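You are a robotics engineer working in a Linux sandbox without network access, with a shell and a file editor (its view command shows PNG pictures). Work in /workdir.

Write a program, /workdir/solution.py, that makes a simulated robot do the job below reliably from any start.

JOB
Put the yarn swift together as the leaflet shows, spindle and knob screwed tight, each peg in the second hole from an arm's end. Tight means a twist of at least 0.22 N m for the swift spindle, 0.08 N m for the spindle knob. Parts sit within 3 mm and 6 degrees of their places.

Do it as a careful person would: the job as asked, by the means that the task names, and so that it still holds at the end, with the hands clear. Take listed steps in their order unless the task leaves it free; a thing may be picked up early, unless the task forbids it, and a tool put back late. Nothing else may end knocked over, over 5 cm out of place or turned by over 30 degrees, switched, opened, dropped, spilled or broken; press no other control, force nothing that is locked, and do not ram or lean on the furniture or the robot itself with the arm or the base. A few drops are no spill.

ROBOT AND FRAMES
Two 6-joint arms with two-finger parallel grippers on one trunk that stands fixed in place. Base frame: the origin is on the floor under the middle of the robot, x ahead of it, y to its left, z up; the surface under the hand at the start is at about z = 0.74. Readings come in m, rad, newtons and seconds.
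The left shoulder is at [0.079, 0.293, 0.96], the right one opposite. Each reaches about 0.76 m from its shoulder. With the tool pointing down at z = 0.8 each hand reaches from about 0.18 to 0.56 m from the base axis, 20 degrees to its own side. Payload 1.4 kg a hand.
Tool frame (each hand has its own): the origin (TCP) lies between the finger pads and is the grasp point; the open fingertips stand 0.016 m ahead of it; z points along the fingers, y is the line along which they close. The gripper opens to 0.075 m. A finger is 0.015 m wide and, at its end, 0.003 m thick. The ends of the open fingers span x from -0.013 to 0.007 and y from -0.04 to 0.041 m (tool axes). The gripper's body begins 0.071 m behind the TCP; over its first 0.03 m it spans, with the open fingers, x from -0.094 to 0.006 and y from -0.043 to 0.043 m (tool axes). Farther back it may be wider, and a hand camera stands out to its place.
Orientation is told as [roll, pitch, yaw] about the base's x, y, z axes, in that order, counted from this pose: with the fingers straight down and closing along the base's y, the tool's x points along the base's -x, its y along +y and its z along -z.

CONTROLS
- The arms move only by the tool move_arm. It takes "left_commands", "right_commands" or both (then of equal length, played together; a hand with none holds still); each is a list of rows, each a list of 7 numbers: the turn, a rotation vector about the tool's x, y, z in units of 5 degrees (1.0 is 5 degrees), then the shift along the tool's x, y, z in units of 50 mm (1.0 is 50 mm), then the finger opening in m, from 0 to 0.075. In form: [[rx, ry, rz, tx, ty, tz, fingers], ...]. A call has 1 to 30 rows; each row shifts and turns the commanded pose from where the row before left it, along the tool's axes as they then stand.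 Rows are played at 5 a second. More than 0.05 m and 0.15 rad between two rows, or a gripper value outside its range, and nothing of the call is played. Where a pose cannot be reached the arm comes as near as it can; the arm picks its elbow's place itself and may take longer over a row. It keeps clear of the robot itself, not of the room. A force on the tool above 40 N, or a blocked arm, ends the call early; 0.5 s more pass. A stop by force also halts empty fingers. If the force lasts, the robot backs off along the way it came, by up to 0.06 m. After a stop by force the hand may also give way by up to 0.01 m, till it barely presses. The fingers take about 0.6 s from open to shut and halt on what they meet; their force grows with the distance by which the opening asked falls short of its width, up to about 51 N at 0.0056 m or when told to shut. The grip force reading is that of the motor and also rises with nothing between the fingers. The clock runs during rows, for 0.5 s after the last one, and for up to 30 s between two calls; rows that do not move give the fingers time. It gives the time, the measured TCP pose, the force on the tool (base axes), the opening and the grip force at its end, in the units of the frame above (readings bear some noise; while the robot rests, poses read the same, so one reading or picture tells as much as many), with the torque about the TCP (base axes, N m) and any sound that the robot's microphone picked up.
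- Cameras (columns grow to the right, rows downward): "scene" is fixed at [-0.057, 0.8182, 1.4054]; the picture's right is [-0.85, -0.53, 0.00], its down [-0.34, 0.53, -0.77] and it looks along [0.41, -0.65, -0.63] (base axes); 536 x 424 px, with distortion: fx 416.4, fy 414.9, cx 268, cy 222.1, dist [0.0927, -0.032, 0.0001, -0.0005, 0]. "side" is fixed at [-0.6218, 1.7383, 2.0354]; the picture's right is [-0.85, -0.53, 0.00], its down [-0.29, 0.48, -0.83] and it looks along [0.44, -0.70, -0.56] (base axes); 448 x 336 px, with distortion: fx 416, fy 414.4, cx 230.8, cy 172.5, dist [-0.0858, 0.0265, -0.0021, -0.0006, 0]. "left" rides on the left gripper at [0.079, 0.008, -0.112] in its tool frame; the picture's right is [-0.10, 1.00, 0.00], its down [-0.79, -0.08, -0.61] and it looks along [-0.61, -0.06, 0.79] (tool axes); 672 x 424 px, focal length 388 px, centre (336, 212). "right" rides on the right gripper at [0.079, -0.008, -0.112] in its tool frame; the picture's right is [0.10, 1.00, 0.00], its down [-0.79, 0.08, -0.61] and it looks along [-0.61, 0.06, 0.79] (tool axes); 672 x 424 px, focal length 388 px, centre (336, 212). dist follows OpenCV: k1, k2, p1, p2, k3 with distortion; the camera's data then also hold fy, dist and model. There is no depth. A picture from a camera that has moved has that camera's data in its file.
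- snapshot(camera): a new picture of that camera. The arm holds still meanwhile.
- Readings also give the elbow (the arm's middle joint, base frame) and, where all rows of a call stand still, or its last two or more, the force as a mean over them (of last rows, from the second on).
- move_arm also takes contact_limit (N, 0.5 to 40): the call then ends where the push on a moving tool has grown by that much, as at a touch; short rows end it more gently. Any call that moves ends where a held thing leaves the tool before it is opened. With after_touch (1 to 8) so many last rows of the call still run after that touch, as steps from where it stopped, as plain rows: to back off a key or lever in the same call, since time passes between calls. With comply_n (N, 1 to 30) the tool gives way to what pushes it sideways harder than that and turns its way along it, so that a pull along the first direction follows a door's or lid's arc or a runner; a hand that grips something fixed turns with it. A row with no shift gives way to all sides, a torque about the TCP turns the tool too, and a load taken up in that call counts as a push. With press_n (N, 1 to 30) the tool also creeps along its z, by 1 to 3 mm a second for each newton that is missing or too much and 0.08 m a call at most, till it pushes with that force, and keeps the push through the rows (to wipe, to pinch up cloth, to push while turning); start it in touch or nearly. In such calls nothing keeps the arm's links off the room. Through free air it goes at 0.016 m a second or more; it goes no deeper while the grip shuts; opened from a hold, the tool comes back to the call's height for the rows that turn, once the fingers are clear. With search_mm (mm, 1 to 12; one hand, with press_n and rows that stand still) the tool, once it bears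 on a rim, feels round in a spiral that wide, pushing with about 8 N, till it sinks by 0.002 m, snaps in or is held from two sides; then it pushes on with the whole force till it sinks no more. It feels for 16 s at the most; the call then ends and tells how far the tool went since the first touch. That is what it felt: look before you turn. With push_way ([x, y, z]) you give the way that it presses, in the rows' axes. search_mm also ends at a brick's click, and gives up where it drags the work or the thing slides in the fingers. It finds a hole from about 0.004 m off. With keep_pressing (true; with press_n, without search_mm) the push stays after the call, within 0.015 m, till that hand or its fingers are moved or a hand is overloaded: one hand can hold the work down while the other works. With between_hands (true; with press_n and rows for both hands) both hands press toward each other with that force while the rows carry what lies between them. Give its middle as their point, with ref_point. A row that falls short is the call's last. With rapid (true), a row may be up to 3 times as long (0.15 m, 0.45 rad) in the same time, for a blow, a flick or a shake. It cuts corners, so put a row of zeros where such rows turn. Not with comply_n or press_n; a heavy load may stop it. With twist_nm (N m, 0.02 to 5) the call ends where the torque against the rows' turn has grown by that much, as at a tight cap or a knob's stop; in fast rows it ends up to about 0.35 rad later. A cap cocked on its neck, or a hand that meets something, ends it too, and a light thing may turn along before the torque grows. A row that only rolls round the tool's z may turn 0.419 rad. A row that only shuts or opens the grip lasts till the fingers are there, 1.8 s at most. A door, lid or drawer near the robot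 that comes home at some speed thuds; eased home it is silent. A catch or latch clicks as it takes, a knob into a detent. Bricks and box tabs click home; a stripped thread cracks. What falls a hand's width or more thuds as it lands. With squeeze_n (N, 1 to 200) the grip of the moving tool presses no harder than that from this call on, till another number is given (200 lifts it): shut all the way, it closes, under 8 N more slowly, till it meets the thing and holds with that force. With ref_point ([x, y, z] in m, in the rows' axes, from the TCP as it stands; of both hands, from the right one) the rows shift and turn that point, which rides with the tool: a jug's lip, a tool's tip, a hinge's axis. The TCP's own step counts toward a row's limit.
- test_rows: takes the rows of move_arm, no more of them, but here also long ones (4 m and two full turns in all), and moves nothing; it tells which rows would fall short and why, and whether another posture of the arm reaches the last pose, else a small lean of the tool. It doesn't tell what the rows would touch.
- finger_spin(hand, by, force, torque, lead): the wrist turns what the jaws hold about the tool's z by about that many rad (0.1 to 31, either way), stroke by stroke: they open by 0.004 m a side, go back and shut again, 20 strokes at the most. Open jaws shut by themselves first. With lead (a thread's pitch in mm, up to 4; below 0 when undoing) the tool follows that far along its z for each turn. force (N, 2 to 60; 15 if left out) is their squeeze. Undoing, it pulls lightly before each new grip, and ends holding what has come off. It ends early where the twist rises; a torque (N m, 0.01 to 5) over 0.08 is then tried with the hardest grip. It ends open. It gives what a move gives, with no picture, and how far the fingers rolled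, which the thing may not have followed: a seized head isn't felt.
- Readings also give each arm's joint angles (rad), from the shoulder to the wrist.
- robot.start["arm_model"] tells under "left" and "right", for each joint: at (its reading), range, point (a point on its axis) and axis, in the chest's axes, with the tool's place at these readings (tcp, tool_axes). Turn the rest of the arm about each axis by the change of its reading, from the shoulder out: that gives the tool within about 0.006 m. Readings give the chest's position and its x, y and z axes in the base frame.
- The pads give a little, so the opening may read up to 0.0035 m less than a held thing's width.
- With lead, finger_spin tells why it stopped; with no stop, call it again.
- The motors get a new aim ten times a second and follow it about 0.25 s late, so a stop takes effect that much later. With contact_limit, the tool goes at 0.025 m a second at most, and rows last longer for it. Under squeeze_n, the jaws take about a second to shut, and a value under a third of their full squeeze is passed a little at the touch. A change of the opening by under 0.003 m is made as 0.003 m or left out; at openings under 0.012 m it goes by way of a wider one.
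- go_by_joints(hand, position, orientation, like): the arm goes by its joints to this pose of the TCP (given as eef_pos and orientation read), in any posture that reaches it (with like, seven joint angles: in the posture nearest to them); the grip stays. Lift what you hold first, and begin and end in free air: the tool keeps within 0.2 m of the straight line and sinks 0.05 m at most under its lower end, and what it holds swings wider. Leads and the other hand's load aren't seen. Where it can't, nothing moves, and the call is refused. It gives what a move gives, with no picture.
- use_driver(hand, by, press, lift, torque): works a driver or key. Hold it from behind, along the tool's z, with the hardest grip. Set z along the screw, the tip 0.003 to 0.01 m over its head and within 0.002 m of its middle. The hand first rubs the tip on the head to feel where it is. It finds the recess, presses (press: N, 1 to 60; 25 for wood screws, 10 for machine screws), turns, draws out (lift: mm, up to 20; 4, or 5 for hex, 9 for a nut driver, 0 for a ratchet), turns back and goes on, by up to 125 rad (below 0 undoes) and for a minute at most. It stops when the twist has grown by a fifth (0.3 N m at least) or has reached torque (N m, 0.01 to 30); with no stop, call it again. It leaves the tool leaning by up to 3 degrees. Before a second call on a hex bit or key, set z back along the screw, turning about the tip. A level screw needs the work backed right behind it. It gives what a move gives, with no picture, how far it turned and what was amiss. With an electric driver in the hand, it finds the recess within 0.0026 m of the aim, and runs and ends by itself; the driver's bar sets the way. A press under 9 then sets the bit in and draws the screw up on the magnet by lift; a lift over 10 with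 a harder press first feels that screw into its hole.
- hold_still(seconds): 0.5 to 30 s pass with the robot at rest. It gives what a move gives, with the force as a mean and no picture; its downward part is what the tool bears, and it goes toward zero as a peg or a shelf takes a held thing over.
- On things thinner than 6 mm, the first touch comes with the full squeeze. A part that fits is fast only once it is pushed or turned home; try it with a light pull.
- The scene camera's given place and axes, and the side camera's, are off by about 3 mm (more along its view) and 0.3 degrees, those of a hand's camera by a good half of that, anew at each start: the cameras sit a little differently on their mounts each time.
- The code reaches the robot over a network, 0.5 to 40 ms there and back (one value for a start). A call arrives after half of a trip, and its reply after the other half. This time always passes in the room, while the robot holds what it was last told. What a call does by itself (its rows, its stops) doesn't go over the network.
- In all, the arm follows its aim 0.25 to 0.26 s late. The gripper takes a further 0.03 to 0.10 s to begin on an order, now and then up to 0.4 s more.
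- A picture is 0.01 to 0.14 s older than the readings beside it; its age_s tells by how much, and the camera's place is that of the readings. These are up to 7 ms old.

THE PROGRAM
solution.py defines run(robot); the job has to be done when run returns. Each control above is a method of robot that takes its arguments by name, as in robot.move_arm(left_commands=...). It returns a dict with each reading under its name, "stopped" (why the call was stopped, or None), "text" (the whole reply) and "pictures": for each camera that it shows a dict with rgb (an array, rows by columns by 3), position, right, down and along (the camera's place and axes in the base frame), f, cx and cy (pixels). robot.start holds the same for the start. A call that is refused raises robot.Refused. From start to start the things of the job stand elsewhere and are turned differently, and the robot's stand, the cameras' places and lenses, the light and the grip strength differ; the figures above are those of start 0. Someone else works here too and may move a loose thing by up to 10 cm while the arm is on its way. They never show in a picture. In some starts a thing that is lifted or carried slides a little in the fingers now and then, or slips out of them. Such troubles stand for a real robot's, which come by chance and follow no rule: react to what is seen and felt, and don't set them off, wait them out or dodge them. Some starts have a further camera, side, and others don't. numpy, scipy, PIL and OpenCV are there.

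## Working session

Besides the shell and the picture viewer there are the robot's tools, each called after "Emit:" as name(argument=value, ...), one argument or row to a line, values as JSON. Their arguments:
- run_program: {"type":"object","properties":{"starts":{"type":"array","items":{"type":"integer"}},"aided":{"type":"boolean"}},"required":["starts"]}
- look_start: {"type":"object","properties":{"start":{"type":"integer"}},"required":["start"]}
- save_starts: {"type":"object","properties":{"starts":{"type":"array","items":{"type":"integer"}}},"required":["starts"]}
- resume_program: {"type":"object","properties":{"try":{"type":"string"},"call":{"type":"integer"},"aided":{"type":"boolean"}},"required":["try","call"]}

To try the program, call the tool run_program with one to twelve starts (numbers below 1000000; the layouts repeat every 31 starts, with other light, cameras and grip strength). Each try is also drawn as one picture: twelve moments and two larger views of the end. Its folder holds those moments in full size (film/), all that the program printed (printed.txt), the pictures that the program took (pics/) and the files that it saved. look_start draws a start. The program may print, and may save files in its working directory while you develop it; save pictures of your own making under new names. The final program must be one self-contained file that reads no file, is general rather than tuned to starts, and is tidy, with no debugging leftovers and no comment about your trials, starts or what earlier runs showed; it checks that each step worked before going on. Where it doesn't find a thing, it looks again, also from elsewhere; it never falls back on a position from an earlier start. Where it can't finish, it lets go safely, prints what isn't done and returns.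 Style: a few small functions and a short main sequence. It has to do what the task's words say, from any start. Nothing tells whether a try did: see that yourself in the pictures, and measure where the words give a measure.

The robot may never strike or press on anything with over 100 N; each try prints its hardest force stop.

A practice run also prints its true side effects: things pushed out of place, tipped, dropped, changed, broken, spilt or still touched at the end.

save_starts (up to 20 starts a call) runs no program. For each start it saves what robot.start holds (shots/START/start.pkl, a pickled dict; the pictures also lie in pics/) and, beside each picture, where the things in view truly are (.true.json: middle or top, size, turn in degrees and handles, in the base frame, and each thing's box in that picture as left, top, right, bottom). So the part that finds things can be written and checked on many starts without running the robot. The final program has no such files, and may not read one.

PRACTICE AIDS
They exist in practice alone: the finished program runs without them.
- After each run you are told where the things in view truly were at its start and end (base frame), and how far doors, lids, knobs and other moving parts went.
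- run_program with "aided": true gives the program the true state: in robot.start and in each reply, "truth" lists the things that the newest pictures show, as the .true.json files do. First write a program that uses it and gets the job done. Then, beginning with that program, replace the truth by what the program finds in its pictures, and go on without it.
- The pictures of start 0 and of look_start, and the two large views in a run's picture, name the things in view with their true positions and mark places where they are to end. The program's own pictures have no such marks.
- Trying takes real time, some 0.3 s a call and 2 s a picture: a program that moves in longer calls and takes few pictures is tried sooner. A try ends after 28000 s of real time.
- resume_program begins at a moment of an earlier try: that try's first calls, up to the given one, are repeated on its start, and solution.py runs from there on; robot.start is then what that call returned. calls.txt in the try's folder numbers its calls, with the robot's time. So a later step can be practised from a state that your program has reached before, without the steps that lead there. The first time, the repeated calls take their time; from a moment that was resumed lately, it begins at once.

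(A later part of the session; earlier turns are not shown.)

```bash
cd /workdir && cat src/i_steps.py src/k_main.py
```

```text
# ---------------------------------------------------------------- looking round

LOOKOUTS = [np.array([x, y, TABLE]) for x in (0.27, 0.42, 0.57) for y in (-0.3, -0.05, 0.2, 0.45)]


def obstacles(bench, *but):
    return Relief([thing for thing in bench.things + [bench.stand] if thing not in but])


def park(bench, hand):
    aside = pose([0.17, 0.56 * hand.sign, 0.95], tool_at(1.15 * hand.sign, 0.1))
    if norm(hand.p - aside[:3, 3]) > 0.08:
        hand.lag = np.zeros(6)
        hand.play(route(hand, aside, obstacles(bench, hand.held)))


def travel(bench, hand, T):
    """Bring the tool to T, after getting the other hand out of the way."""
    park(bench, bench.hands[hand is bench.hands[0]])
    hand.lag = np.zeros(6)
    hand.play(route(hand, T, obstacles(bench, hand.held)))


def look_at(bench, point):
    """Look at the point from above, if possible with an empty hand, and search that picture for whatever is lost."""
    best = (np.inf, None, None)
    for hand in bench.hands:
        sight = apply(hand.camera.local, 0.33 * unit([0, -0.22, 1]))
        turns = [tool_at(yaw, pitch) for yaw in TURNS for pitch in (-0.15, 0, 0.2)]
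        poses = np.array([pose(point - R @ sight, R) for R in turns])
        relief = obstacles(bench, hand.held)
        total = cost(hand, poses, relief, OPEN) + 0.3 * np.abs(hand.joints(poses) - hand.joints(hand.T)).max(1)
        if hand.held:
            total += 5 + relief.crowding(poses @ hand.held.local, hand.held.shape.skin)
        if total.min() < best[0]:
            best = (total.min(), hand, poses[total.argmin()])
    _, hand, T = best
    if hand is None:
        return {}
    if not hand.held:
        hand.grip = OPEN
    travel(bench, hand, T)
    seen = bench.look(hand)
    bench.search()
    return seen


def scan(bench, picture):
    """Search a picture of the scene camera for the large things that are lost."""
    view = View(picture, bench.scene)
    for thing in list(bench.lost):
        if thing.shape.radius > 0.1:
            bench.find(view, thing)


def locate(bench, thing):
    """If the thing is lost, look for it: where it was last, in the scene with the hands aside, then all over the table."""
    thing = thing.chain[-1]
    last = np.r_[thing.p[:2], TABLE]
    if thing in bench.lost and thing.p[2]:
        look_at(bench, last)
    if thing in bench.lost and is_bar(thing):
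        for hand in bench.hands:
            park(bench, hand)
        scan(bench, bench.robot.snapshot(camera="scene")["pictures"]["scene"])
    points = sorted(LOOKOUTS, key=lambda point: norm(point - last))
    for point in points + [point + RANDOM.uniform([-0.05, 0.03, 0], [0.07, 0.15, 0]) for point in points]:
        if thing in bench.lost:
            look_at(bench, point)
    if thing in bench.lost:
        raise Trouble(f"the {thing.name} is nowhere to be seen")


def tell_apart(bench, kind, *shapes):
    """The two feet differ only in the side that their notch is on, and so do the two arms."""
    lower, upper = bench.parts["lower " + kind], bench.parts["upper " + kind]
    margin = 0
    for thing, sign in ((lower, 1), (upper, -1)) * 2:
        if abs(margin) < 12:
            look_at(bench, thing.p + 0.03 * RANDOM.normal(size=3) * [1, 1, 0] * (margin != 0))
            doubt = 2 * bench.belief.doubt(thing, bench.view.camera) + LEEWAY
            fits = [bench.view.fit(Thing(kind, shape, thing.T), bench.around(thing), doubt) for shape in shapes]
            margin += sign * sum(k * found.count * (found.met - 0.5) for k, found in zip((1, -1), fits) if all(fits))
            P('>> twins', kind, round(margin), [f and (round(f.met, 2), f.count) for f in fits])  #D
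    for thing, name, shape in zip((lower, upper) if margin > 0 else (upper, lower), ("lower ", "upper "), shapes):
        thing.name, thing.shape = name + kind, shape
        bench.parts[thing.name] = thing


def survey(bench):
    """Find everything: large things in the scene picture, the rest with the hands' cameras."""
    scan(bench, bench.robot.start["pictures"]["scene"])
    for hand in bench.hands:
        bench.look(hand)
        bench.search()
    for name in ("block", "spindle"):
        bench.forget(bench.parts[name])
        locate(bench, bench.parts[name])
    for thing in bench.parts.values():
        locate(bench, thing)
    tell_apart(bench, "foot", LOWER_FOOT, UPPER_FOOT)
    tell_apart(bench, "arm", LOWER_ARM, UPPER_ARM)


def vouched(seen, thing):
    """Whether anything was seen of the thing and of all that stands with it."""
    return any(seen[other] for other in seen if other.chain[-1] is thing.chain[-1])


def must_see(bench, hand, thing):
    """Look, and make sure that the thing is where it should be."""
    seen = bench.look(hand)
    if seen.get(thing) is False and (thing.name == "peg" or not vouched(seen, thing)):
        bench.missed = thing if thing.name == "peg" else thing.chain[-1]
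        raise Trouble(f"the {thing.name} is not where it was")
    return seen


def verify(bench, thing):
    """Have a good look at a thing that was missed. What is gone from there is lost, till it is found again."""
    seen = look_at(bench, thing.p) or {thing: False}
    near = [other for other in seen if seen[other] is False and norm(other.p - thing.p) < 0.1]
    for gone in {other.chain[-1] for other in near if not vouched(seen, other)}:
        bench.forget(gone)
    if thing in near and thing.carrier and vouched(seen, thing):
        bench.forget(thing)
    bench.search()


# ---------------------------------------------------------------- taking parts and setting them down

def reach_for(bench, hand, thing, way):
    """Put the open fingers round the thing."""
    hand.grip = way.opening
    travel(bench, hand, before(grasp(thing, way)))
    must_see(bench, hand, thing)
    hand.settle(raised(grasp(thing, way), 0.028), 0.003)
    hand.trim()
    hand.go(raised(grasp(thing, way), 0.005), stride=0.012)
    must_see(bench, hand, thing)
    hand.settle(grasp(thing, way), 0.001, tries=2)


def close_on(bench, hand, thing, width):
    """Shut the fingers, which centres the thing between them and turns it flat against them."""
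    hand.fingers(0)
    if abs(hand.opening - width) > 0.004:
        bench.shake(thing, 3)
        raise Trouble(f"the fingers have not closed on the {thing.name}")
    local = inv(hand.T) @ thing.T
    if is_bar(thing):
        local = moved(local, turn=swing(local[:3, 1], Y * np.sign(local[1, 1])))
    else:
        local = moved(local, turn=swing(local[:3, 2], unit(local[:3, 2] * [1, 0, 1])))
    ahead = np.r_[unit(np.cross(hand.T[:3, 1], Z)) @ hand.T[:3, :3], 0, 0, 0]
    spread = np.vstack([np.diag([0.0007, 0.0007, 0.0007, 0.008, 0.02, 0.008]), 0.0015 * ahead])
    bench.belief.put(thing, moved(local, -Y * local[1, 3]), spread, hand)
    hand.held = thing


def lift(hand, height):
    """Straight up at first, then on to that height as near to straight as the arm can."""
    top = within_reach(hand, hand.reading(moved(hand.T, Z * height + (overhang(hand.held) if hand.held else 0))))
    start = raised(hand.arm.read, min(height, 0.02))
    hand.play(line(hand.arm.read, start, 0.012) + line(start, top, 0.015))


def take(bench, hand, thing, way):
    hand.mishaps.append(grasp(thing, way))
    reach_for(bench, hand, thing, way)
    close_on(bench, hand, thing, way.width)
    lift(hand, 0.035)
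    hand.mishaps.pop()
    bench.look(hand)


def let_go(bench, hand, carrier=None):
    thing, hand.held = hand.held, None
    hand.fingers(hand.opening + 0.014)
    bench.belief.hand_over(thing, carrier)
    bench.belief.loosen(thing, [0.001] * 3 + [0.01] * 3)


def withdraw(bench, hand):
    lift(hand, 0.045)
    return bench.look(hand)


def best_variant(bench, hand, goal, rise):
    thing = hand.held
    costs = delivery(hand, thing, inv(thing.local), goal, rise, obstacles(bench, thing))
    if np.isinf(costs.min()):
        raise Trouble(f"the {thing.name} can't be brought to its place as it is held")
    return variants(thing, goal)[costs.argmin()]


def set_down(bench, hand, goal):
    """Put the held thing on the table."""
    thing = hand.held
    goal = best_variant(bench, hand, goal, 0.02)
    travel(bench, hand, raised(goal, 0.02) @ inv(thing.local))
    bench.look(hand)
    hand.trim()
    hand.go(raised(goal, -0.002) @ inv(thing.local), stride=0.007)
    let_go(bench, hand)
    roll = 30 if lies(thing) else 1
    bench.belief.put(thing, levelled(thing.T, rest_for(thing)), play(thing) * [3, 3, 2, roll, roll, 3])
    if withdraw(bench, hand).get(thing) is False:
        verify(bench, thing)


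# ---------------------------------------------------------------- where to build, and where parts wait

# Half sizes of the rectangles about the site, along the lower foot and across it, that a waiting part has to keep out of.
FEET = [(0.16, 0.045), (0.055, 0.16)]
KEEP_OUT = {"lower foot": [], "upper foot": FEET[:1], "spindle": FEET, "ring": [(0.175, 0.06), (0.065, 0.175)], "lower arm": FEET,
            "upper arm": FEET + [(0.05, 0.225)], "knob": [(0.24, 0.055), (0.055, 0.24), (0.1, 0.1)], "peg": [(0.25, 0.25)]}
CROSS = np.array([(a, b, -0.01) for k in np.linspace(-0.145, 0.145, 15) for w in (-0.03, 0.03) for a, b in ((k, w), (w, k))])
SWEEP = np.array([(r * np.cos(a), r * np.sin(a), 0.052) for r in (0.17, 0.204) for a in np.arange(0, 2 * np.pi, 0.08)])


def in_the_way(thing, poses):
    """For each of these poses in the site's frame, whether the thing would hinder the work from there."""
    points = np.abs(spread_out(poses, thing.shape.skin)[..., :2])
    return sum(((points < half).all(2).any(1) for half in KEEP_OUT[thing.name]), np.zeros(len(poses), bool))


def choose_site(bench):
    """A place for the lower foot: near both arms, with room for the swift to spin, and with few parts to clear away."""
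    foot, loose = bench.parts["lower foot"], [thing for thing in bench.parts.values() if thing.name in KEEP_OUT]
    sites = np.array([levelled(foot.T, rest_for(foot))] + [
        pose((x, y, 0), rot(Z * yaw)) @ rest_for(foot)
        for x, y, yaw in itertools.product(np.arange(0.33, 0.48, 0.0125), np.arange(0.04, 0.36, 0.02), TURNS[:12])])
    relief, places = obstacles(bench, *loose), sites[:, :2, 3]
    total = relief.crowding(sites, SWEEP) + relief.crowding(sites, CROSS) + 50 * ~bench.on_table(sites, CROSS)
    total += 100 * np.maximum(np.linalg.norm(places - shoulder(1)[:2], axis=1) - 0.4, 0)
    total += 25 * np.maximum(np.linalg.norm(places - shoulder(-1)[:2], axis=1) - 0.58, 0)
    total += sum((3 if is_bar(thing) else 2) * in_the_way(thing, np.linalg.inv(sites) @ thing.T) for thing in loose)
    total[0] -= 1.5
    P('>> site', total.min().round(1), total.argmin(), places[total.argmin()], round(np.degrees(heading(sites[total.argmin(), :3, 0]))))  #D
    return sites[total.argmin()]


def rest_for(thing):
    return KINDS[thing.name].rests[thing.name == "spindle"]


def rests(bench, thing, relief, count):
    """Some free places on the table where the thing can wait."""
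    turned = np.array([pose(R=rot(Z * yaw)) @ rest_for(thing) for yaw in RANDOM.uniform(-np.pi, np.pi, 200)])
    poses = np.tile(turned, (80 if is_bar(thing) else 20, 1, 1))
    poses[:, :2, 3] += RANDOM.uniform([0.24, -0.35], [0.6, 0.6], (len(poses), 2))
    poses = poses[bench.on_table(poses, 1.1 * thing.shape.skin[::7])]
    poses = poses[~in_the_way(thing, inv(bench.site) @ poses)]
    crowding = relief.crowding(poses, thing.shape.skin)
    return poses[np.argsort(crowding, kind="stable")[:min(count, (crowding < 0.5).sum())]]


def plan_relay(bench, thing, goal, rise):
    """The cheapest move to a free place from which the thing can go to the goal, if one is given: cost, hand, way, place."""
    relief, best = obstacles(bench, thing), (np.inf, None, None, None)
    options = pickups(bench.hands, thing, relief)
    for rest in rests(bench, thing, relief, 60) if options else ():
        total, hand, way = plan_move(options, thing, rest, 0.02, relief)
        if total < best[0]:
            there = Thing(thing.name, thing.shape, rest)
            onward = pickups(bench.hands, there, relief)
            total += plan_move(onward, there, rest if goal is None else goal, rise, relief)[0]
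            best = min(best, (total, hand, way, rest), key=lambda plan: plan[0])
    P('PLAN relay', thing.name, '%.1f' % best[0], best[1] and (best[1].name, np.round(best[2], 3), best[3][:2, 3]))  #D
    return best


def hemmed_in(bench, thing):
    """Whether the thing is a bar that lies too near the robot's stand for a good grip."""
    if not is_bar(thing) or thing.p[0] > 0.25:
        return False
    grips = pickups(bench.hands, thing, obstacles(bench, thing))
    P('>> hemmed', thing.name, thing.p, min([value + near_stand(hand, grasp(thing, way), way.opening) for value, hand, way in grips], default=99))  #D
    return all(value + near_stand(hand, grasp(thing, way), way.opening) > 5 for value, hand, way in grips)


def hooks(hand, thing, out):
    """Ways to hook the shut fingers behind a bar, beside its notch: cost, pose of the tool, and which end that pulls out."""
    _, half_width, half_height = thing.shape.skin.max(0)
    for offset, behind, turn, pitch, lean in itertools.product(
            (-0.11, -0.042, 0.042, 0.11), (0.014, 0.009), (-1.57, 1.57), (0, 0.3), (0.65, 0.8)):
        R = rot(np.cross(Z, out) * lean) @ tool_at(heading(out) + turn, pitch)
        tip = apply(thing.T, [offset, 0, half_height - 0.009]) - out * (half_width + behind)
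        hook = pose(tip - 0.016 * R[:, 2], R)
        points = apply(hand.reading(moved(hook, 0.004 * out + 0.014 * Z)), hand_skin(0))
        overlap = np.max(0.176 - points[np.abs(points[:, 2] - 0.825) < 0.03, 0], initial=0)
        yield strain(hand, hook) + 400 * overlap + 15 * abs(offset) - 100 * behind + lean, hook, offset


def draw_out(bench, thing):
    """Pull a bar away from the robot's stand. It swings about its far end."""
    relief, out, options = obstacles(bench, thing), thing.T[:3, 1] * np.sign(thing.T[0, 1]), []
    for hand in bench.hands:
        for (value, hook, offset), pull in itertools.product(hooks(hand, thing, out), (0.05, 0.035, 0.02)):
            pivot = thing.p - thing.T[:3, 0] * np.sign(offset) * thing.shape.radius
            pulled = moved(thing.T, turn=swing(hook[:3, 3] - pivot, hook[:3, 3] + out * pull - pivot) * Z, about=pivot)
            poses = np.array([moved(hook, 0.03 * (out + Z)), moved(hook, out * (pull + 0.012))])
            total = value + cost(hand, poses, relief, 0).sum() + relief.crowding(pulled[None], thing.shape.skin)[0]
            options.append((total - 50 * pull, hand, pulled, inv(thing.T) @ hook, *poses))
    total, hand, pulled, hold, waiting, end = min(options, key=lambda option: option[0])
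    P('>> draw', thing.name, hand.name, total, hold[:3, 2:].T.round(3), gap(thing.T, pulled).round(3))  #D
    if total < LAST_RESORT:
        hand.fingers(0)
        travel(bench, hand, waiting)
        must_see(bench, hand, thing)
        hook = thing.T @ hold
        with contextlib.suppress(Trouble):
            hand.settle(moved(hook, 0.004 * out + 0.014 * Z), 0.003)
        with contextlib.suppress(Trouble):
            hand.go(hook, hook, stride=0.007)
        hand.go(end, end, stride=0.007)
        lift(hand, 0.06)
        thing.local = pulled
        bench.forget(thing)
        locate(bench, thing)
    return total < LAST_RESORT


def free_up(bench, thing):
    """Find the thing, and get it out from beside the robot's stand if need be."""
    locate(bench, thing)
    for _ in range(3):
        if not hemmed_in(bench, thing) or not draw_out(bench, thing):
            return


def put_aside(bench, thing, goal=None, rise=0.02, limit=np.inf):
    """Move the thing to a better place, if that can be done for less than the limit."""
    total, hand, way, rest = plan_relay(bench, thing, goal, rise)
    if total < limit:
        take(bench, hand, thing, way)
        set_down(bench, hand, rest)
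    return total < limit


def empty(bench, hand):
    """Set down what the hand holds, at the easiest free place: as it should rest, else a little higher, else on end."""
    thing = hand.held
    if thing is None:
        return
    relief = obstacles(bench, thing)
    places = rests(bench, thing, relief, 100)
    on_end = [pose((*place[:2, 3], TABLE - thing.shape.skin[:, 2].min())) for place in places if not is_bar(thing)]
    for goals in (places, [raised(place, 0.008) for place in places], on_end):
        costs = [delivery(hand, thing, inv(thing.local), goal, 0.02, relief).min() for goal in goals]
        if np.isfinite(costs).any():
            return set_down(bench, hand, goals[np.argmin(costs)])
    raise Trouble(f"there is no place to set the {thing.name} down")


def fetch(bench, thing, goal, rise):
    """Take the thing up so that it can go to the goal; if no one grasp does that well, move it to a better place first."""
    for hand in bench.hands:
        if hand.held is thing:
            if np.isfinite(delivery(hand, thing, inv(thing.local), goal, rise, obstacles(bench, thing)).min()):
                return hand
        empty(bench, hand)
    for relays in range(3):
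        free_up(bench, thing)
        relief = obstacles(bench, thing)
        total, hand, way = plan_move(pickups(bench.hands, thing, relief), thing, goal, rise, relief)
        P('PLAN', thing.name, '%.1f' % total, hand and hand.name, way and np.round(way, 3))  #D
        stays = thing.name in ("peg", "spindle") and not lies(thing)
        if total < 6 + 3 * relays or stays and hand or not put_aside(bench, thing, goal, rise, total - 1.5):
            break
    else:
        hand = None
    if hand is None:
        if bench.parts["lower arm"].carrier is bench.parts["spindle"]:
            turn_arms(bench, 0.8, 0.2)
        raise Trouble(f"the {thing.name} can't be brought to its place")
    take(bench, hand, thing, way)
    return hand


def lay_foot(bench):
    """Clear a site, and lay the lower foot there."""
    foot = bench.parts["lower foot"]
    for thing in bench.parts.values():
        locate(bench, thing)
    bench.site = choose_site(bench)
    for thing in sorted(bench.parts.values(), key=lambda thing: thing.shape.radius):
        if thing.name in KEEP_OUT and in_the_way(thing, inv(bench.site)[None] @ thing.T)[0]:
            free_up(bench, thing)
            if not put_aside(bench, thing):
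                look_at(bench, LOOKOUTS[RANDOM.integers(len(LOOKOUTS))])
                raise Trouble(f"the {thing.name} can't be cleared away")
    if norm(gap(foot.T, bench.site)) > 0.01:
        set_down(bench, fetch(bench, foot, bench.site, 0.02), bench.site)
    locate(bench, foot)
    if norm(foot.p - bench.site[:3, 3]) > 0.015:
        raise Trouble("the lower foot is not at its site")


# ---------------------------------------------------------------- the job

def recover(bench):
    """After a trouble: lift the hands off whatever they touch, and look for what was missed or dropped."""
    for hand in bench.hands:
        if hand.held and hand.opening < 0.003:
            bench.forget(hand.held)
            hand.held = None
        if hand.p[2] < TABLE + 0.18:
            hand.lag = np.zeros(6)
            with contextlib.suppress(Trouble):
                if not hand.held and hand.opening > 0.003:
                    hand.fingers(hand.opening + 0.014)
                lift(hand, 0.04)
    missed, bench.missed = bench.missed, None
    if missed:
        verify(bench, missed)


def persist(bench, step, *details):
    """Do a step, and after a trouble do it again; if that goes on, with a fresh grip."""
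    for attempt in range(9):
        try:
            if attempt:
                recover(bench)
            for hand in bench.hands if attempt in (3, 6) else ():
                empty(bench, hand)
            return step(bench, *details)
        except (Trouble, ValueError, bench.robot.Refused) as trouble:
            print(f"{trouble}; trying again")
            P('TROUBLE', step.__name__, trouble); checkpoint(bench, 'trouble_%d' % bench.robot.n)  #D
    raise Trouble("it failed too often")


def steps(bench):
    """The leaflet's steps: what each one is for, how it is done, and with what."""
    _, _, lower_arm, upper_arm, lower_foot, upper_foot, knob, ring, spindle = bench.parts.values()
    crosswise = rot(Z * np.pi / 2)
    in_foot = Joint(upper_foot, pose(Z * 0.0375), 0.0195, -0.045, male=True, rest=0.0075)
    on_top = Joint(spindle, pose(Z * 0.0452), 0.0113, -0.0115, rest=0.0072)
    holes = [Joint(arm, pose([x, 0, 0.043]), 0.014, -0.049, male=True) for arm in (lower_arm, upper_arm) for x in (-0.14, 0.14)]
    return [("laying the lower foot", lay_foot),
            ("crossing the feet", mount, upper_foot, Joint(lower_foot, pose(R=crosswise), 0.021), cross_lap),
            ("setting the spindle in", mount, spindle, in_foot),
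            ("tightening the spindle", screw, spindle, in_foot, 0.42),
            ("putting the ring on", mount, ring, Joint(spindle, pose(Z * 0.0117), 0.0383, -0.005)),
            ("putting the lower arm on", mount, lower_arm, Joint(spindle, pose(Z * 0.0247), 0.0283, -0.008)),
            ("putting the upper arm on", mount, upper_arm, Joint(lower_arm, pose(R=crosswise), 0.0203)),
            ("putting the knob on", mount, knob, on_top),
            ("tightening the knob", screw, knob, on_top, 0.22),
            *[(f"setting peg {number}", set_peg, holes, number) for number in range(1, 5)],
            ("squaring the arms up", square_up, holes)]


def stow(bench):
    for hand in bench.hands:
        empty(bench, hand)
    for hand in bench.hands:
        park(bench, hand)


def run(robot):
    robot = Rob(robot)  #D
    bench, to_do = Bench(robot), [("finding the parts",)]
    try:
        persist(bench, survey)
        versus(bench); checkpoint(bench, 'survey')  #D
        to_do = steps(bench)
        while to_do:
            persist(bench, *to_do[0][1:])
            checkpoint(bench, 'step%d' % (15 - len(to_do)))  #D
            del to_do[0]
        print("The yarn swift is together.")
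    except Trouble:
        print("Not done: " + ", ".join(step[0] for step in to_do))
    try:
        persist(bench, stow)
    except Trouble:
        print("The hands could not be put away.")
```

```bash
cd /workdir && cat src/j_fit.py
```

```text
# ---------------------------------------------------------------- fitting parts

class Joint(NamedTuple):
    """Where a part goes on its base."""
    base: Thing
    seat: np.ndarray
    entry: float  # how far above its seat the part begins to engage
    mouth: float = 0.0  # where on the part's axis that happens
    male: bool = False
    rest: float = 0.0  # how far above its seat it stays until it is screwed down


def height(thing, joint):
    return (inv(joint.base.T @ joint.seat) @ thing.T)[2, 3]


def sits(thing, joint):
    x, y, z = (inv(joint.seat) @ thing.local)[:3, 3]
    return thing.carrier is joint.base and np.hypot(x, y) < 0.01 and z < joint.rest + (0.006 if thing.name == "peg" else 0.003)


class Fit:
    """The held part over its seat. Places are in mm from where it begins to engage, leans in degrees, pushes in N."""

    def __init__(self, bench, hand, joint):
        self.bench, self.hand, self.thing, self.joint = bench, hand, hand.held, joint
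        goal = best_variant(bench, hand, raised(joint.base.T @ joint.seat, joint.rest), joint.entry + 0.02)
        self.seat = inv(joint.base.T) @ raised(goal, -joint.rest)
        tool = goal @ inv(self.thing.local)
        ahead = unit(np.cross(tool[:3, 1], Z))
        ahead *= -1 if is_bar(self.thing) and ahead @ (tool - goal)[:3, 3] < -0.01 else 1
        self.axes = np.column_stack([ahead, np.cross(Z, ahead), Z])
        self.pitch, self.level, self.tip = np.arctan2(-tool[2, 0], -tool[2, 2]), None, None
        P('>> fit', self.thing.name, hand.name, round(self.pitch, 2), hand.joints(tool).round(2))  #D

    def part(self, place, lean=(0, 0), yaw=0):
        T = moved(self.joint.base.T @ self.seat, self.axes @ place / 1000 + Z * self.joint.entry)
        return moved(T, turn=self.axes @ np.radians([-lean[1], lean[0], yaw]), about=apply(T, Z * self.joint.mouth))

    def tool(self, *where):
        return self.part(*where) @ inv(self.thing.local)

    @property
    def place(self):
        mouth = Z * self.joint.mouth
        return (apply(self.thing.T, mouth) - apply(self.part((0, 0, 0)), mouth)) @ self.axes * 1000

    def play(self, *steps):
        """Each step is a place, then a lean, a push and a yaw if there are any."""
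        def command(place, lean=(0, 0), push=(0, 0, 0), yaw=0):
            mouth = apply(self.part(place), Z * self.joint.mouth)
            return self.hand.pushing(self.tool(place, lean, yaw), self.axes @ push, mouth)
        self.hand.play([command(*step) for step in steps])

    @property
    def sunk(self):
        """How far the part is above the level at which it was felt to rest, by the arm's readings alone; else as it is seen."""
        if self.level is None:
            return self.place[2]
        now, then = (apply(self.hand.arm.true(read), self.tip)[2] for read in (self.hand.arm.read, self.level))
        return (now - then) * 1000

    def look(self, shaken=0.0):
        """Look again, as the base may have moved. The arms tip when a peg presses on them."""
        self.bench.shake(self.joint.base, shaken)
        if self.thing.name == "peg":
            self.bench.belief.loosen(self.joint.base, ROCK * shaken)
        if must_see(self.bench, self.hand, self.joint.base).get(self.thing) is False and self.place[2] > 3:
            self.bench.regain(self.hand)

    def hover(self, aside=0):
        """Bring the part over its place, first to one side if it would hide that."""
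        travel(self.bench, self.hand, self.tool((0, -aside, 16)))
        self.look(1)
        self.hand.trim()
        self.hand.go(self.tool((0, 0, 12)), self.tool((0, 0, 7)))
        self.look()
        self.hand.trim()

    def back_off(self, *where):
        self.hand.go(raised(self.hand.T, 0.01 - self.place[2] / 1000), self.tool(*where), stride=0.012)

    def peck(self, u, v, gain, depths=(-2, -1)):
        """Lift the part clear and set it down lightly. It comes down the same way each time, so its error can be learnt."""
        hand, yaw = self.hand, 3 * is_bar(self.thing)
        self.play(*[[(u, v, h), (0, 0), (0, 0, 0), yaw * max(h - 6, 0) / 10] for h in (16, 16, 10, 6, 3, 0, *depths[:-1])],
                  [(u, v, depths[-1]), (0, 0), (0, 0, -2)])
        error = gap(hand.T, self.tool((u, v, self.place[2])))
        P('>> peck', self.thing.name, np.round([u, v], 1), self.place.round(1), np.degrees(error[3:] @ self.axes).round(1))  #D
        hand.lag = np.clip(hand.lag + gain * error * [1, 1, 0, 0.5, 0.5, 1], -MOST_LAG, MOST_LAG)

    def rests(self):
        """Take in that the part rests on its base's face. This corrects its range, which the camera judges poorly."""
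        thing, belief, error = self.thing, self.bench.belief, self.place[2] / 1000
        sight = unit(thing.local[:3, 3] - self.hand.camera.local[:3, 3])
        belief.loosen(thing, [np.r_[sight * min(abs(error), 0.006), 0, 0, 0]])
        belief.observe(thing, self.joint.base, raised(thing.T, -error), np.diag([0, 0, 0.0003 ** -2, 0, 0, 0]))

    def feel(self):
        """Touch down beside the hole, to find the level of its mouth."""
        for _ in range(4):
            self.peck(0, 6, 0.8)
            self.look(1)
            error = self.place[2]
            P('>> feel', self.place.round(1))  #D
            self.level, self.tip = self.hand.arm.read, apply(self.thing.local, Z * self.joint.mouth)
            self.bench.shake(self.joint.base, abs(error) / 4)
            self.rests()
            if error > -2.5:
                return
        raise Trouble(f"the {self.thing.name} finds nothing to rest on")

    def push_home(self):
        """Press the part down in growing steps, rocking it, and stirring it where it sticks. True if it is well in."""
        depth, stuck = (self.joint.rest - self.joint.entry) * 1000, False
        for step in (4, 8, 16, 16, 16, 16, 16):
            (u, v, top), sunk = self.place, self.sunk
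            end = max(top - step, depth)
            stir = [[(u, v, top), (0, 0), (-3 * np.cos(a), 3 * np.sin(a), -1.5)] for a in np.arange(9) * np.pi / 4]
            press = [[(u, v, h), (np.cos(2 * k), np.sin(2 * k)), (0, 0, -0.7)]
                     for k, h in enumerate(np.linspace(top, end, int(abs(top - end) / 4) + 2))]
            self.play(*[[(u, v, top + 2)], *stir] * int(stuck), *press, [(u, v, end), (0, 0), (0, 0, -3)], [(u, v, end)])
            self.look(1)
            P('>> home', self.place.round(1), round(depth, 1), round(self.sunk, 1))  #D
            stuck = self.sunk > sunk - 1.2
            if norm(self.place[:2]) > 6 or stuck and self.sunk > -2.5:
                return False
            if max(self.place[2], self.sunk) < min(depth + 3, depth / 2):
                return True
        return max(self.place[2], self.sunk) < -7 and self.thing.name != "upper arm"


class Chances:
    """Where the hole may be, about the place where it is seen, after the tries so far."""

    def __init__(self, fit):
        self.spots = np.dstack(np.meshgrid(*[np.arange(-24, 25) / 4] * 2, indexing="ij"))
        offsets = (self.spots - [GRIPS[fit.thing.name].aim, 0]) / [1.7 + 3 * max(fit.pitch, 0) * (fit.thing.name != "peg"), 1.3]
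        self.chance = (1 + (offsets ** 2).sum(2)) ** -3

    def best(self):
        return self.spots[np.unravel_index(cv2.GaussianBlur(self.chance, (0, 0), 3).argmax(), self.chance.shape)]

    def missed(self, place):
        self.chance *= 1 - 0.8 * np.exp(-((self.spots - place[:2]) ** 2).sum(2) ** 2)


def cross_lap(bench, hand, joint):
    """Lay the held foot into the other's notch: tilted, so that first one pair of walls and then the other find each other."""
    fit = Fit(bench, hand, joint)
    travel(bench, hand, fit.tool((4, -26, 17), (7, 0)))
    for attempt in range(4):
        fit.look(2 * (attempt > 0))
        hand.trim()
        hand.go(fit.tool((4, -12, 8), (7, 0)))
        fit.look()
        hand.trim()
        fit.play([(4, -12, 3), (7, 0)], [(4, -12, -2.5), (7, 0)], [(2, -12, -2.5), (7, 0)],
                 [(0, -12, -2.5), (7, 0), (-1, 0, 0)], [(0, -12, -5), (4, 3), (-1, 0, -0.5)],
                 [(0, -12, -8), (1, 6), (-1, 0, -1)], [(0, -11, -11), (0, 10), (-0.5, 0, -1)],
                 [(0, -10, -12), (0, 11), (0, 0, -1)])
        P('>> lap1', fit.place.round(1))  #D
        if fit.place[2] < -5:
            fit.play([(0, -5, -13), (0, 11), (0, 0.7, -1)], [(0, 0, -14), (0, 11), (0, 1.4, -1)],
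                     [(0, 0, -14.5), (0, 11), (0, 2, -1)], [(0, 0, -16), (0, 7), (0, 2, -1.5)],
                     [(0, 0, -17), (0, 3), (0, 2, -2)], [(0, 0, -19), (0, 0), (0, 1.5, -3)],
                     [(0, 0, -21), (0, 0), (0, 0, -5)], [(0, 0, -21), (0, 0), (0, 0, -1)])
            bench.shake(joint.base, 5)
            if fit.place[2] < -15:
                bench.belief.pin(fit.thing, joint.base, fit.seat, [0.0007, 0.0007, 1, 1, 1, 0.01])
            bench.look(hand)
            P('>> lap2', fit.place.round(1))  #D
            if height(fit.thing, joint) < 0.003:
                return
        fit.back_off((4, -26, 17), (7, 0))
    raise Trouble("the feet do not go into each other")


def plug(bench, hand, joint):
    """Put the held part's tenon into its hole, or its hole on the pin. Each try goes where the hole is then likeliest to be."""
    fit = Fit(bench, hand, joint)
    chances = Chances(fit)
    for _ in range(4):
        fit.hover(aside=25 * (not joint.male))
        fit.feel()
        for _ in range(10):
            fit.peck(*chances.best(), 0.5)
            fit.look(0.5)
            P('>>   then', fit.place.round(1), round(fit.sunk, 1))  #D
            if abs(fit.sunk) < 0.5:
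                fit.rests()
            chances.missed(fit.place)
            if min(fit.sunk, fit.place[2] + 1.8) < -0.5 and norm(fit.place[:2]) < 4.5 and fit.push_home():
                return
        fit.back_off((0, 0, 16))
    empty(bench, hand)
    raise Trouble(f"the {fit.thing.name} does not go in")


def stick_in(bench, hand, joint):
    """Put the held peg into its hole. After a miss the arms swing back level and may have spun, so they are looked at anew."""
    fit = Fit(bench, hand, joint)
    chances, arms = Chances(fit), [bench.parts["lower arm"], bench.parts["upper arm"]]
    fit.hover()
    untouched = [arm.local for arm in arms]
    for _ in range(14):
        fit.peck(*chances.best(), 0.6, depths=(-3, -6, -8))
        fit.look(2)
        P('>>   then', fit.place.round(1))  #D
        if fit.place[2] < -1.5 and norm(fit.place[:2]) < 4.5 and fit.push_home():
            return
        if fit.place[2] > -4:
            fit.rests()
        chances.missed(fit.place)
        hand.go(raised(hand.T, 0.024))
        for arm, local in zip(arms, untouched):
            arm.local = moved(local, turn=Z * gap(local, arm.local)[5])
        fit.look(1)
        P('>>   top', fit.place.round(1))  #D
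    raise Trouble("the peg does not go in")


# ---------------------------------------------------------------- screwing

LEAD = 0.00125 / (2 * np.pi)


class Screwing:
    """A hand that turns a part clockwise on its thread. Angles count from where a stroke begins."""

    def __init__(self, bench, hand, thing, joint, hold):
        self.bench, self.hand, self.thing, self.joint, self.width = bench, hand, thing, joint, GRIPS[thing.name].width
        runs = clockwise_runs(cost(hand, variants(thing, thing.T) @ hold, obstacles(bench, thing), self.width + 0.016))
        self.start, self.span = TURNS[runs.argmax()], TURNS[max(runs.max() - 1, 0)]
        self.hold = pose(R=rot(Z * self.start)) @ hold

    @property
    def angle(self):
        return wrap(heading((self.thing.T @ self.hold)[:3, 1]) - heading(self.hand.T[:3, 1]) - 2) + 2

    def path(self, end, press):
        poses = [self.thing.T @ pose(R=rot(-Z * angle)) @ self.hold
                 for angle in np.linspace(self.angle, end, int(abs(end - self.angle) / 0.39) + 2)]
        return [self.hand.pushing(T, -Z * press, self.thing.p) for T in poses]

    def turn(self, end, press):
        """Turn on to that angle while pressing down. Gives the twist that is left at the end."""
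        hand, thing, start = self.hand, self.thing, self.angle
        hand.lag = np.zeros(6)
        hand.play(self.path(end, press)[not hand.grip:], grip=0.0 if hand.grip else None, rapid=True)
        if abs(hand.opening - self.width) > 0.004:
            raise Trouble(f"the fingers have lost the {thing.name}")
        thing.local = raised(thing.local, -np.clip(LEAD * (self.angle - start), 0, max(height(thing, self.joint), 0)))
        return hand.reply[hand.name + "_ft_torque"][2]

    def release(self):
        self.hand.play(self.path(self.angle + 0.02, 0)[1:])
        self.bench.belief.loosen(self.thing.chain[-1], SLIDE * [1, 1, 1, 1, 1, 3])
        self.bench.belief.loosen(self.thing, [0.0001, 0.0001, 0.0002, 0.002, 0.002, 0])

    def back(self):
        """Let go, turn back to where the strokes begin, and look."""
        self.release()
        self.hand.play(self.path(0, 0)[1:], grip=self.width + 0.014, rapid=True)
        must_see(self.bench, self.hand, self.thing)
        NOTE(self.bench, 'turned', self.thing, self.joint.base.T @ self.joint.seat)  #D

    def tighten(self, torque):
        """Long strokes bring the part near its seat. Then it is felt for; pressing keeps the feet from turning along.

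        Late in a stroke the fingers may bind, so the twist counts only soon after a fresh grip.
        """
        resisted, aim, tight = 0, self.angle, False
        for _ in range(200):
            if tight or aim + (0.04 if resisted else 0.14) > self.span + 0.02:
                self.back()
                resisted, aim = min(resisted, 3), 0
            free_turn = (height(self.thing, self.joint) - 0.0013) / LEAD
            aim += 0.04 if resisted else np.clip(free_turn, 0.14, max(self.span - aim, 0.14))
            twist = self.turn(aim, min(4 + 4 * resisted, 14) if self.joint.male else 3)
            P('>> twist', round(aim, 2), round(self.angle, 2), twist, '%.1f' % (height(self.thing, self.joint) * 1000), self.hand.force, self.hand.arm.read[2, 3])  #D
            tight = resisted and twist > torque * (1 if resisted < 8 else 0.75)
            if tight and aim < 0.6:
                return
            resisted = resisted + 1 if twist > 0.12 else max(min(resisted, 3) - 1, 0)
        raise Trouble(f"the {self.thing.name} does not get tight")


def screw(bench, thing, joint, torque):
    """Screw a part that sits on its thread till it resists with that torque."""
    locate(bench, thing)
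    ways = [Way(0, pitch, 0, GRIPS[thing.name].width) for pitch in (0, 0.15)]
    options = [(Screwing(bench, hand, thing, joint, inv(thing.T) @ grasp(thing, way)), way)
               for way in ways for hand in bench.hands]
    screwing, way = max(options, key=lambda option: option[0].span - option[1].pitch)
    hand = screwing.hand
    P('>> screw', hand.name, way.pitch, screwing.span)  #D
    reach_for(bench, hand, thing, way._replace(yaw=screwing.start))
    screwing.tighten(torque)
    screwing.release()
    hand.fingers(way.opening)
    withdraw(bench, hand)
    NOTE(bench, 'tight', thing, joint.base.T @ joint.seat)  #D
    if abs(height(thing, joint)) > 0.003:
        raise Trouble(f"the {thing.name} is tight, but not on its seat")
    bench.belief.put(thing, joint.seat, RATTLE * [1, 1, 1, 1, 1, 0], joint.base)


def seat(bench, hand, joint):
    """The held part is on its base: it rides on that from now on."""
    thing, hand.held = hand.held, None
    local, above = inv(joint.base.T) @ thing.T, max(height(thing, joint) - joint.rest, 0)
    T = min(variants(thing, joint.seat), key=lambda T: norm(gap(T, local)[3:])) if is_bar(thing) else joint.seat
    spins = thing.name == "lower arm"
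    spread = [0.0003, 0.0003, 0.0015 + above / 2, 0.01, 0.01, 0.03 if spins else 0.005 * is_bar(thing)]
    bench.belief.put(thing, moved(T, Z * (joint.rest + above / 3), Z * gap(T, local)[5] * spins), spread, joint.base)


def mount(bench, thing, joint, fit=plug):
    """Fetch a part, fit it, and see that it sits."""
    locate(bench, joint.base)
    bench.site = bench.parts["lower foot"].T
    hand = fetch(bench, thing, joint.base.T @ raised(joint.seat, joint.rest), joint.entry + 0.02)
    fit(bench, hand, joint)
    seat(bench, hand, joint)
    if thing.name == "knob":
        screwing = Screwing(bench, hand, thing, joint, inv(thing.T) @ hand.T)
        screwing.turn(screwing.span, 3)
        screwing.release()
    hand.fingers(hand.opening + 0.014)
    bench.shake(joint.base, 2)
    if not withdraw(bench, hand).get(thing) or not sits(thing, joint):
        verify(bench, thing)
    NOTE(bench, 'left', thing, joint.base.T @ joint.seat)  #D
    if not sits(thing, joint):
        raise Trouble(f"the {thing.name} does not sit as it should")


# ---------------------------------------------------------------- the arms and their pegs

def turn_arms(bench, angle, within):
    """Swing the mounted arms round by that angle, guiding one of them between the half-open fingers."""
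    lower, spindle = bench.parts["lower arm"], bench.parts["spindle"]
    goal = heading(lower.local[:3, 0]) + angle
    for _ in range(5):
        angle = wrap(goal - heading(lower.local[:3, 0]))
        if abs(angle) < within:
            return
        turns = np.linspace(0, angle, int(abs(angle) / 0.1) + 2)
        riders = [thing for thing in bench.things if lower in thing.chain]
        fixed, best = obstacles(bench, *riders), (-np.inf,)
        for arm in filter(is_bar, riders):
            for value, hand, way in pickups([hand for hand in bench.hands if not hand.held], arm, obstacles(bench, arm)):
                if abs(way.offset) > 0.06 and not way.lean:
                    poses = np.array([moved(grasp(arm, way), turn=Z * turn, about=spindle.p) for turn in turns])
                    count = np.argmin(np.r_[cost(hand, poses, fixed, way.opening) < 3, False])
                    best = max(best, (12 * count / len(turns) - value, count, arm, hand, way), key=lambda option: option[0])
        if np.isinf(best[0]) or best[1] < 2:
            break
        _, count, arm, hand, way = best
        P('>> turn', round(angle, 2), round(turns[count - 1], 2), arm.name, hand.name, np.round(way, 2))  #D
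        reach_for(bench, hand, arm, way)
        hand.fingers(way.width + 0.003)
        start, local = grasp(arm, way), lower.local
        arc = [moved(start, turn=Z * turn, about=spindle.p) for turn in turns[1:count]]
        hand.go(*arc)
        hand.settle(arc[-1], 0.002)
        lower.local = moved(local, turn=Z * gap(start, hand.T)[5])
        bench.shake(lower, 2)
        hand.fingers(way.opening)
        withdraw(bench, hand)
        NOTE(bench, 'turned', lower, bench.parts['upper foot'].T)  #D
    for hand in bench.hands:
        empty(bench, hand)
    raise Trouble("the arms can't be turned")


def free_holes(bench, holes):
    """The holes that have no peg yet. A peg that was lost and is found standing in one of them counts."""
    for thing in [bench.parts["lower arm"], *bench.pegs]:
        locate(bench, thing)
    for peg, hole in itertools.product(bench.pegs, holes):
        if peg.carrier is None and not lies(peg) and norm(peg.p - (hole.base.T @ hole.seat)[:3, 3]) < 0.012:
            bench.belief.put(peg, hole.seat, 4 * RATTLE, hole.base)
    return [hole for hole in holes if not any(sits(peg, hole) for peg in bench.pegs)]


def set_peg(bench, holes, number):
    """Put the next peg in. If the free holes are hard to reach, first turn the arms."""
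    lower, free = bench.parts["lower arm"], free_holes(bench, holes)
    if len(holes) - len(free) >= number:
        return
    pegs = [hand.held for hand in bench.hands if hand.held]
    pegs = pegs or [peg for peg in bench.pegs if not any(sits(peg, hole) for hole in holes)]
    plans, local = [], lower.local
    options = {peg: pickups(bench.hands, peg, obstacles(bench, peg)) for peg in pegs}
    for angle, extra in ((0, 0), (np.pi, 2.5), (np.pi / 2, 3.5), (-np.pi / 2, 3.5), (0.8, 4), (-0.8, 4)):
        lower.local = moved(local, turn=Z * angle)
        for peg in pegs if not plans or min(plans)[0] > extra + 2 else ():
            relief = obstacles(bench, peg)
            for hole in free:
                if peg.carrier in bench.hands:
                    total = delivery(peg.carrier, peg, inv(peg.local), hole.base.T @ hole.seat, 0.03, relief).min()
                else:
                    total = plan_move(options[peg], peg, hole.base.T @ hole.seat, 0.03, relief)[0]
                plans.append((min(total, 99) + extra, len(plans), angle, peg, hole))
    lower.local = local
    _, _, angle, peg, hole = min(plans)
    P('>> peg', round(min(plans)[0], 1), angle)  #D
    turn_arms(bench, angle, 0.12)
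    mount(bench, peg, hole, stick_in)


def square_up(bench, holes):
    """Look at the whole swift, and bring the arms over the feet as the leaflet shows them."""
    lower = bench.parts["lower arm"]
    for _ in range(6):
        seen = look_at(bench, lower.p)
        for peg in bench.pegs:
            if seen.get(peg) is False:
                verify(bench, peg)
        angle = wrap(heading(bench.parts["upper foot"].T[:3, 0]) - heading(lower.T[:3, 0]), np.pi)
        P('>> square', round(angle, 3), {t.name: s for t, s in seen.items()})  #D
        if free_holes(bench, holes):
            set_peg(bench, holes, len(holes))
        elif abs(angle) < 0.07:
            return
        else:
            turn_arms(bench, angle, 0.05)
    raise Trouble("the arms are not over the feet")
```

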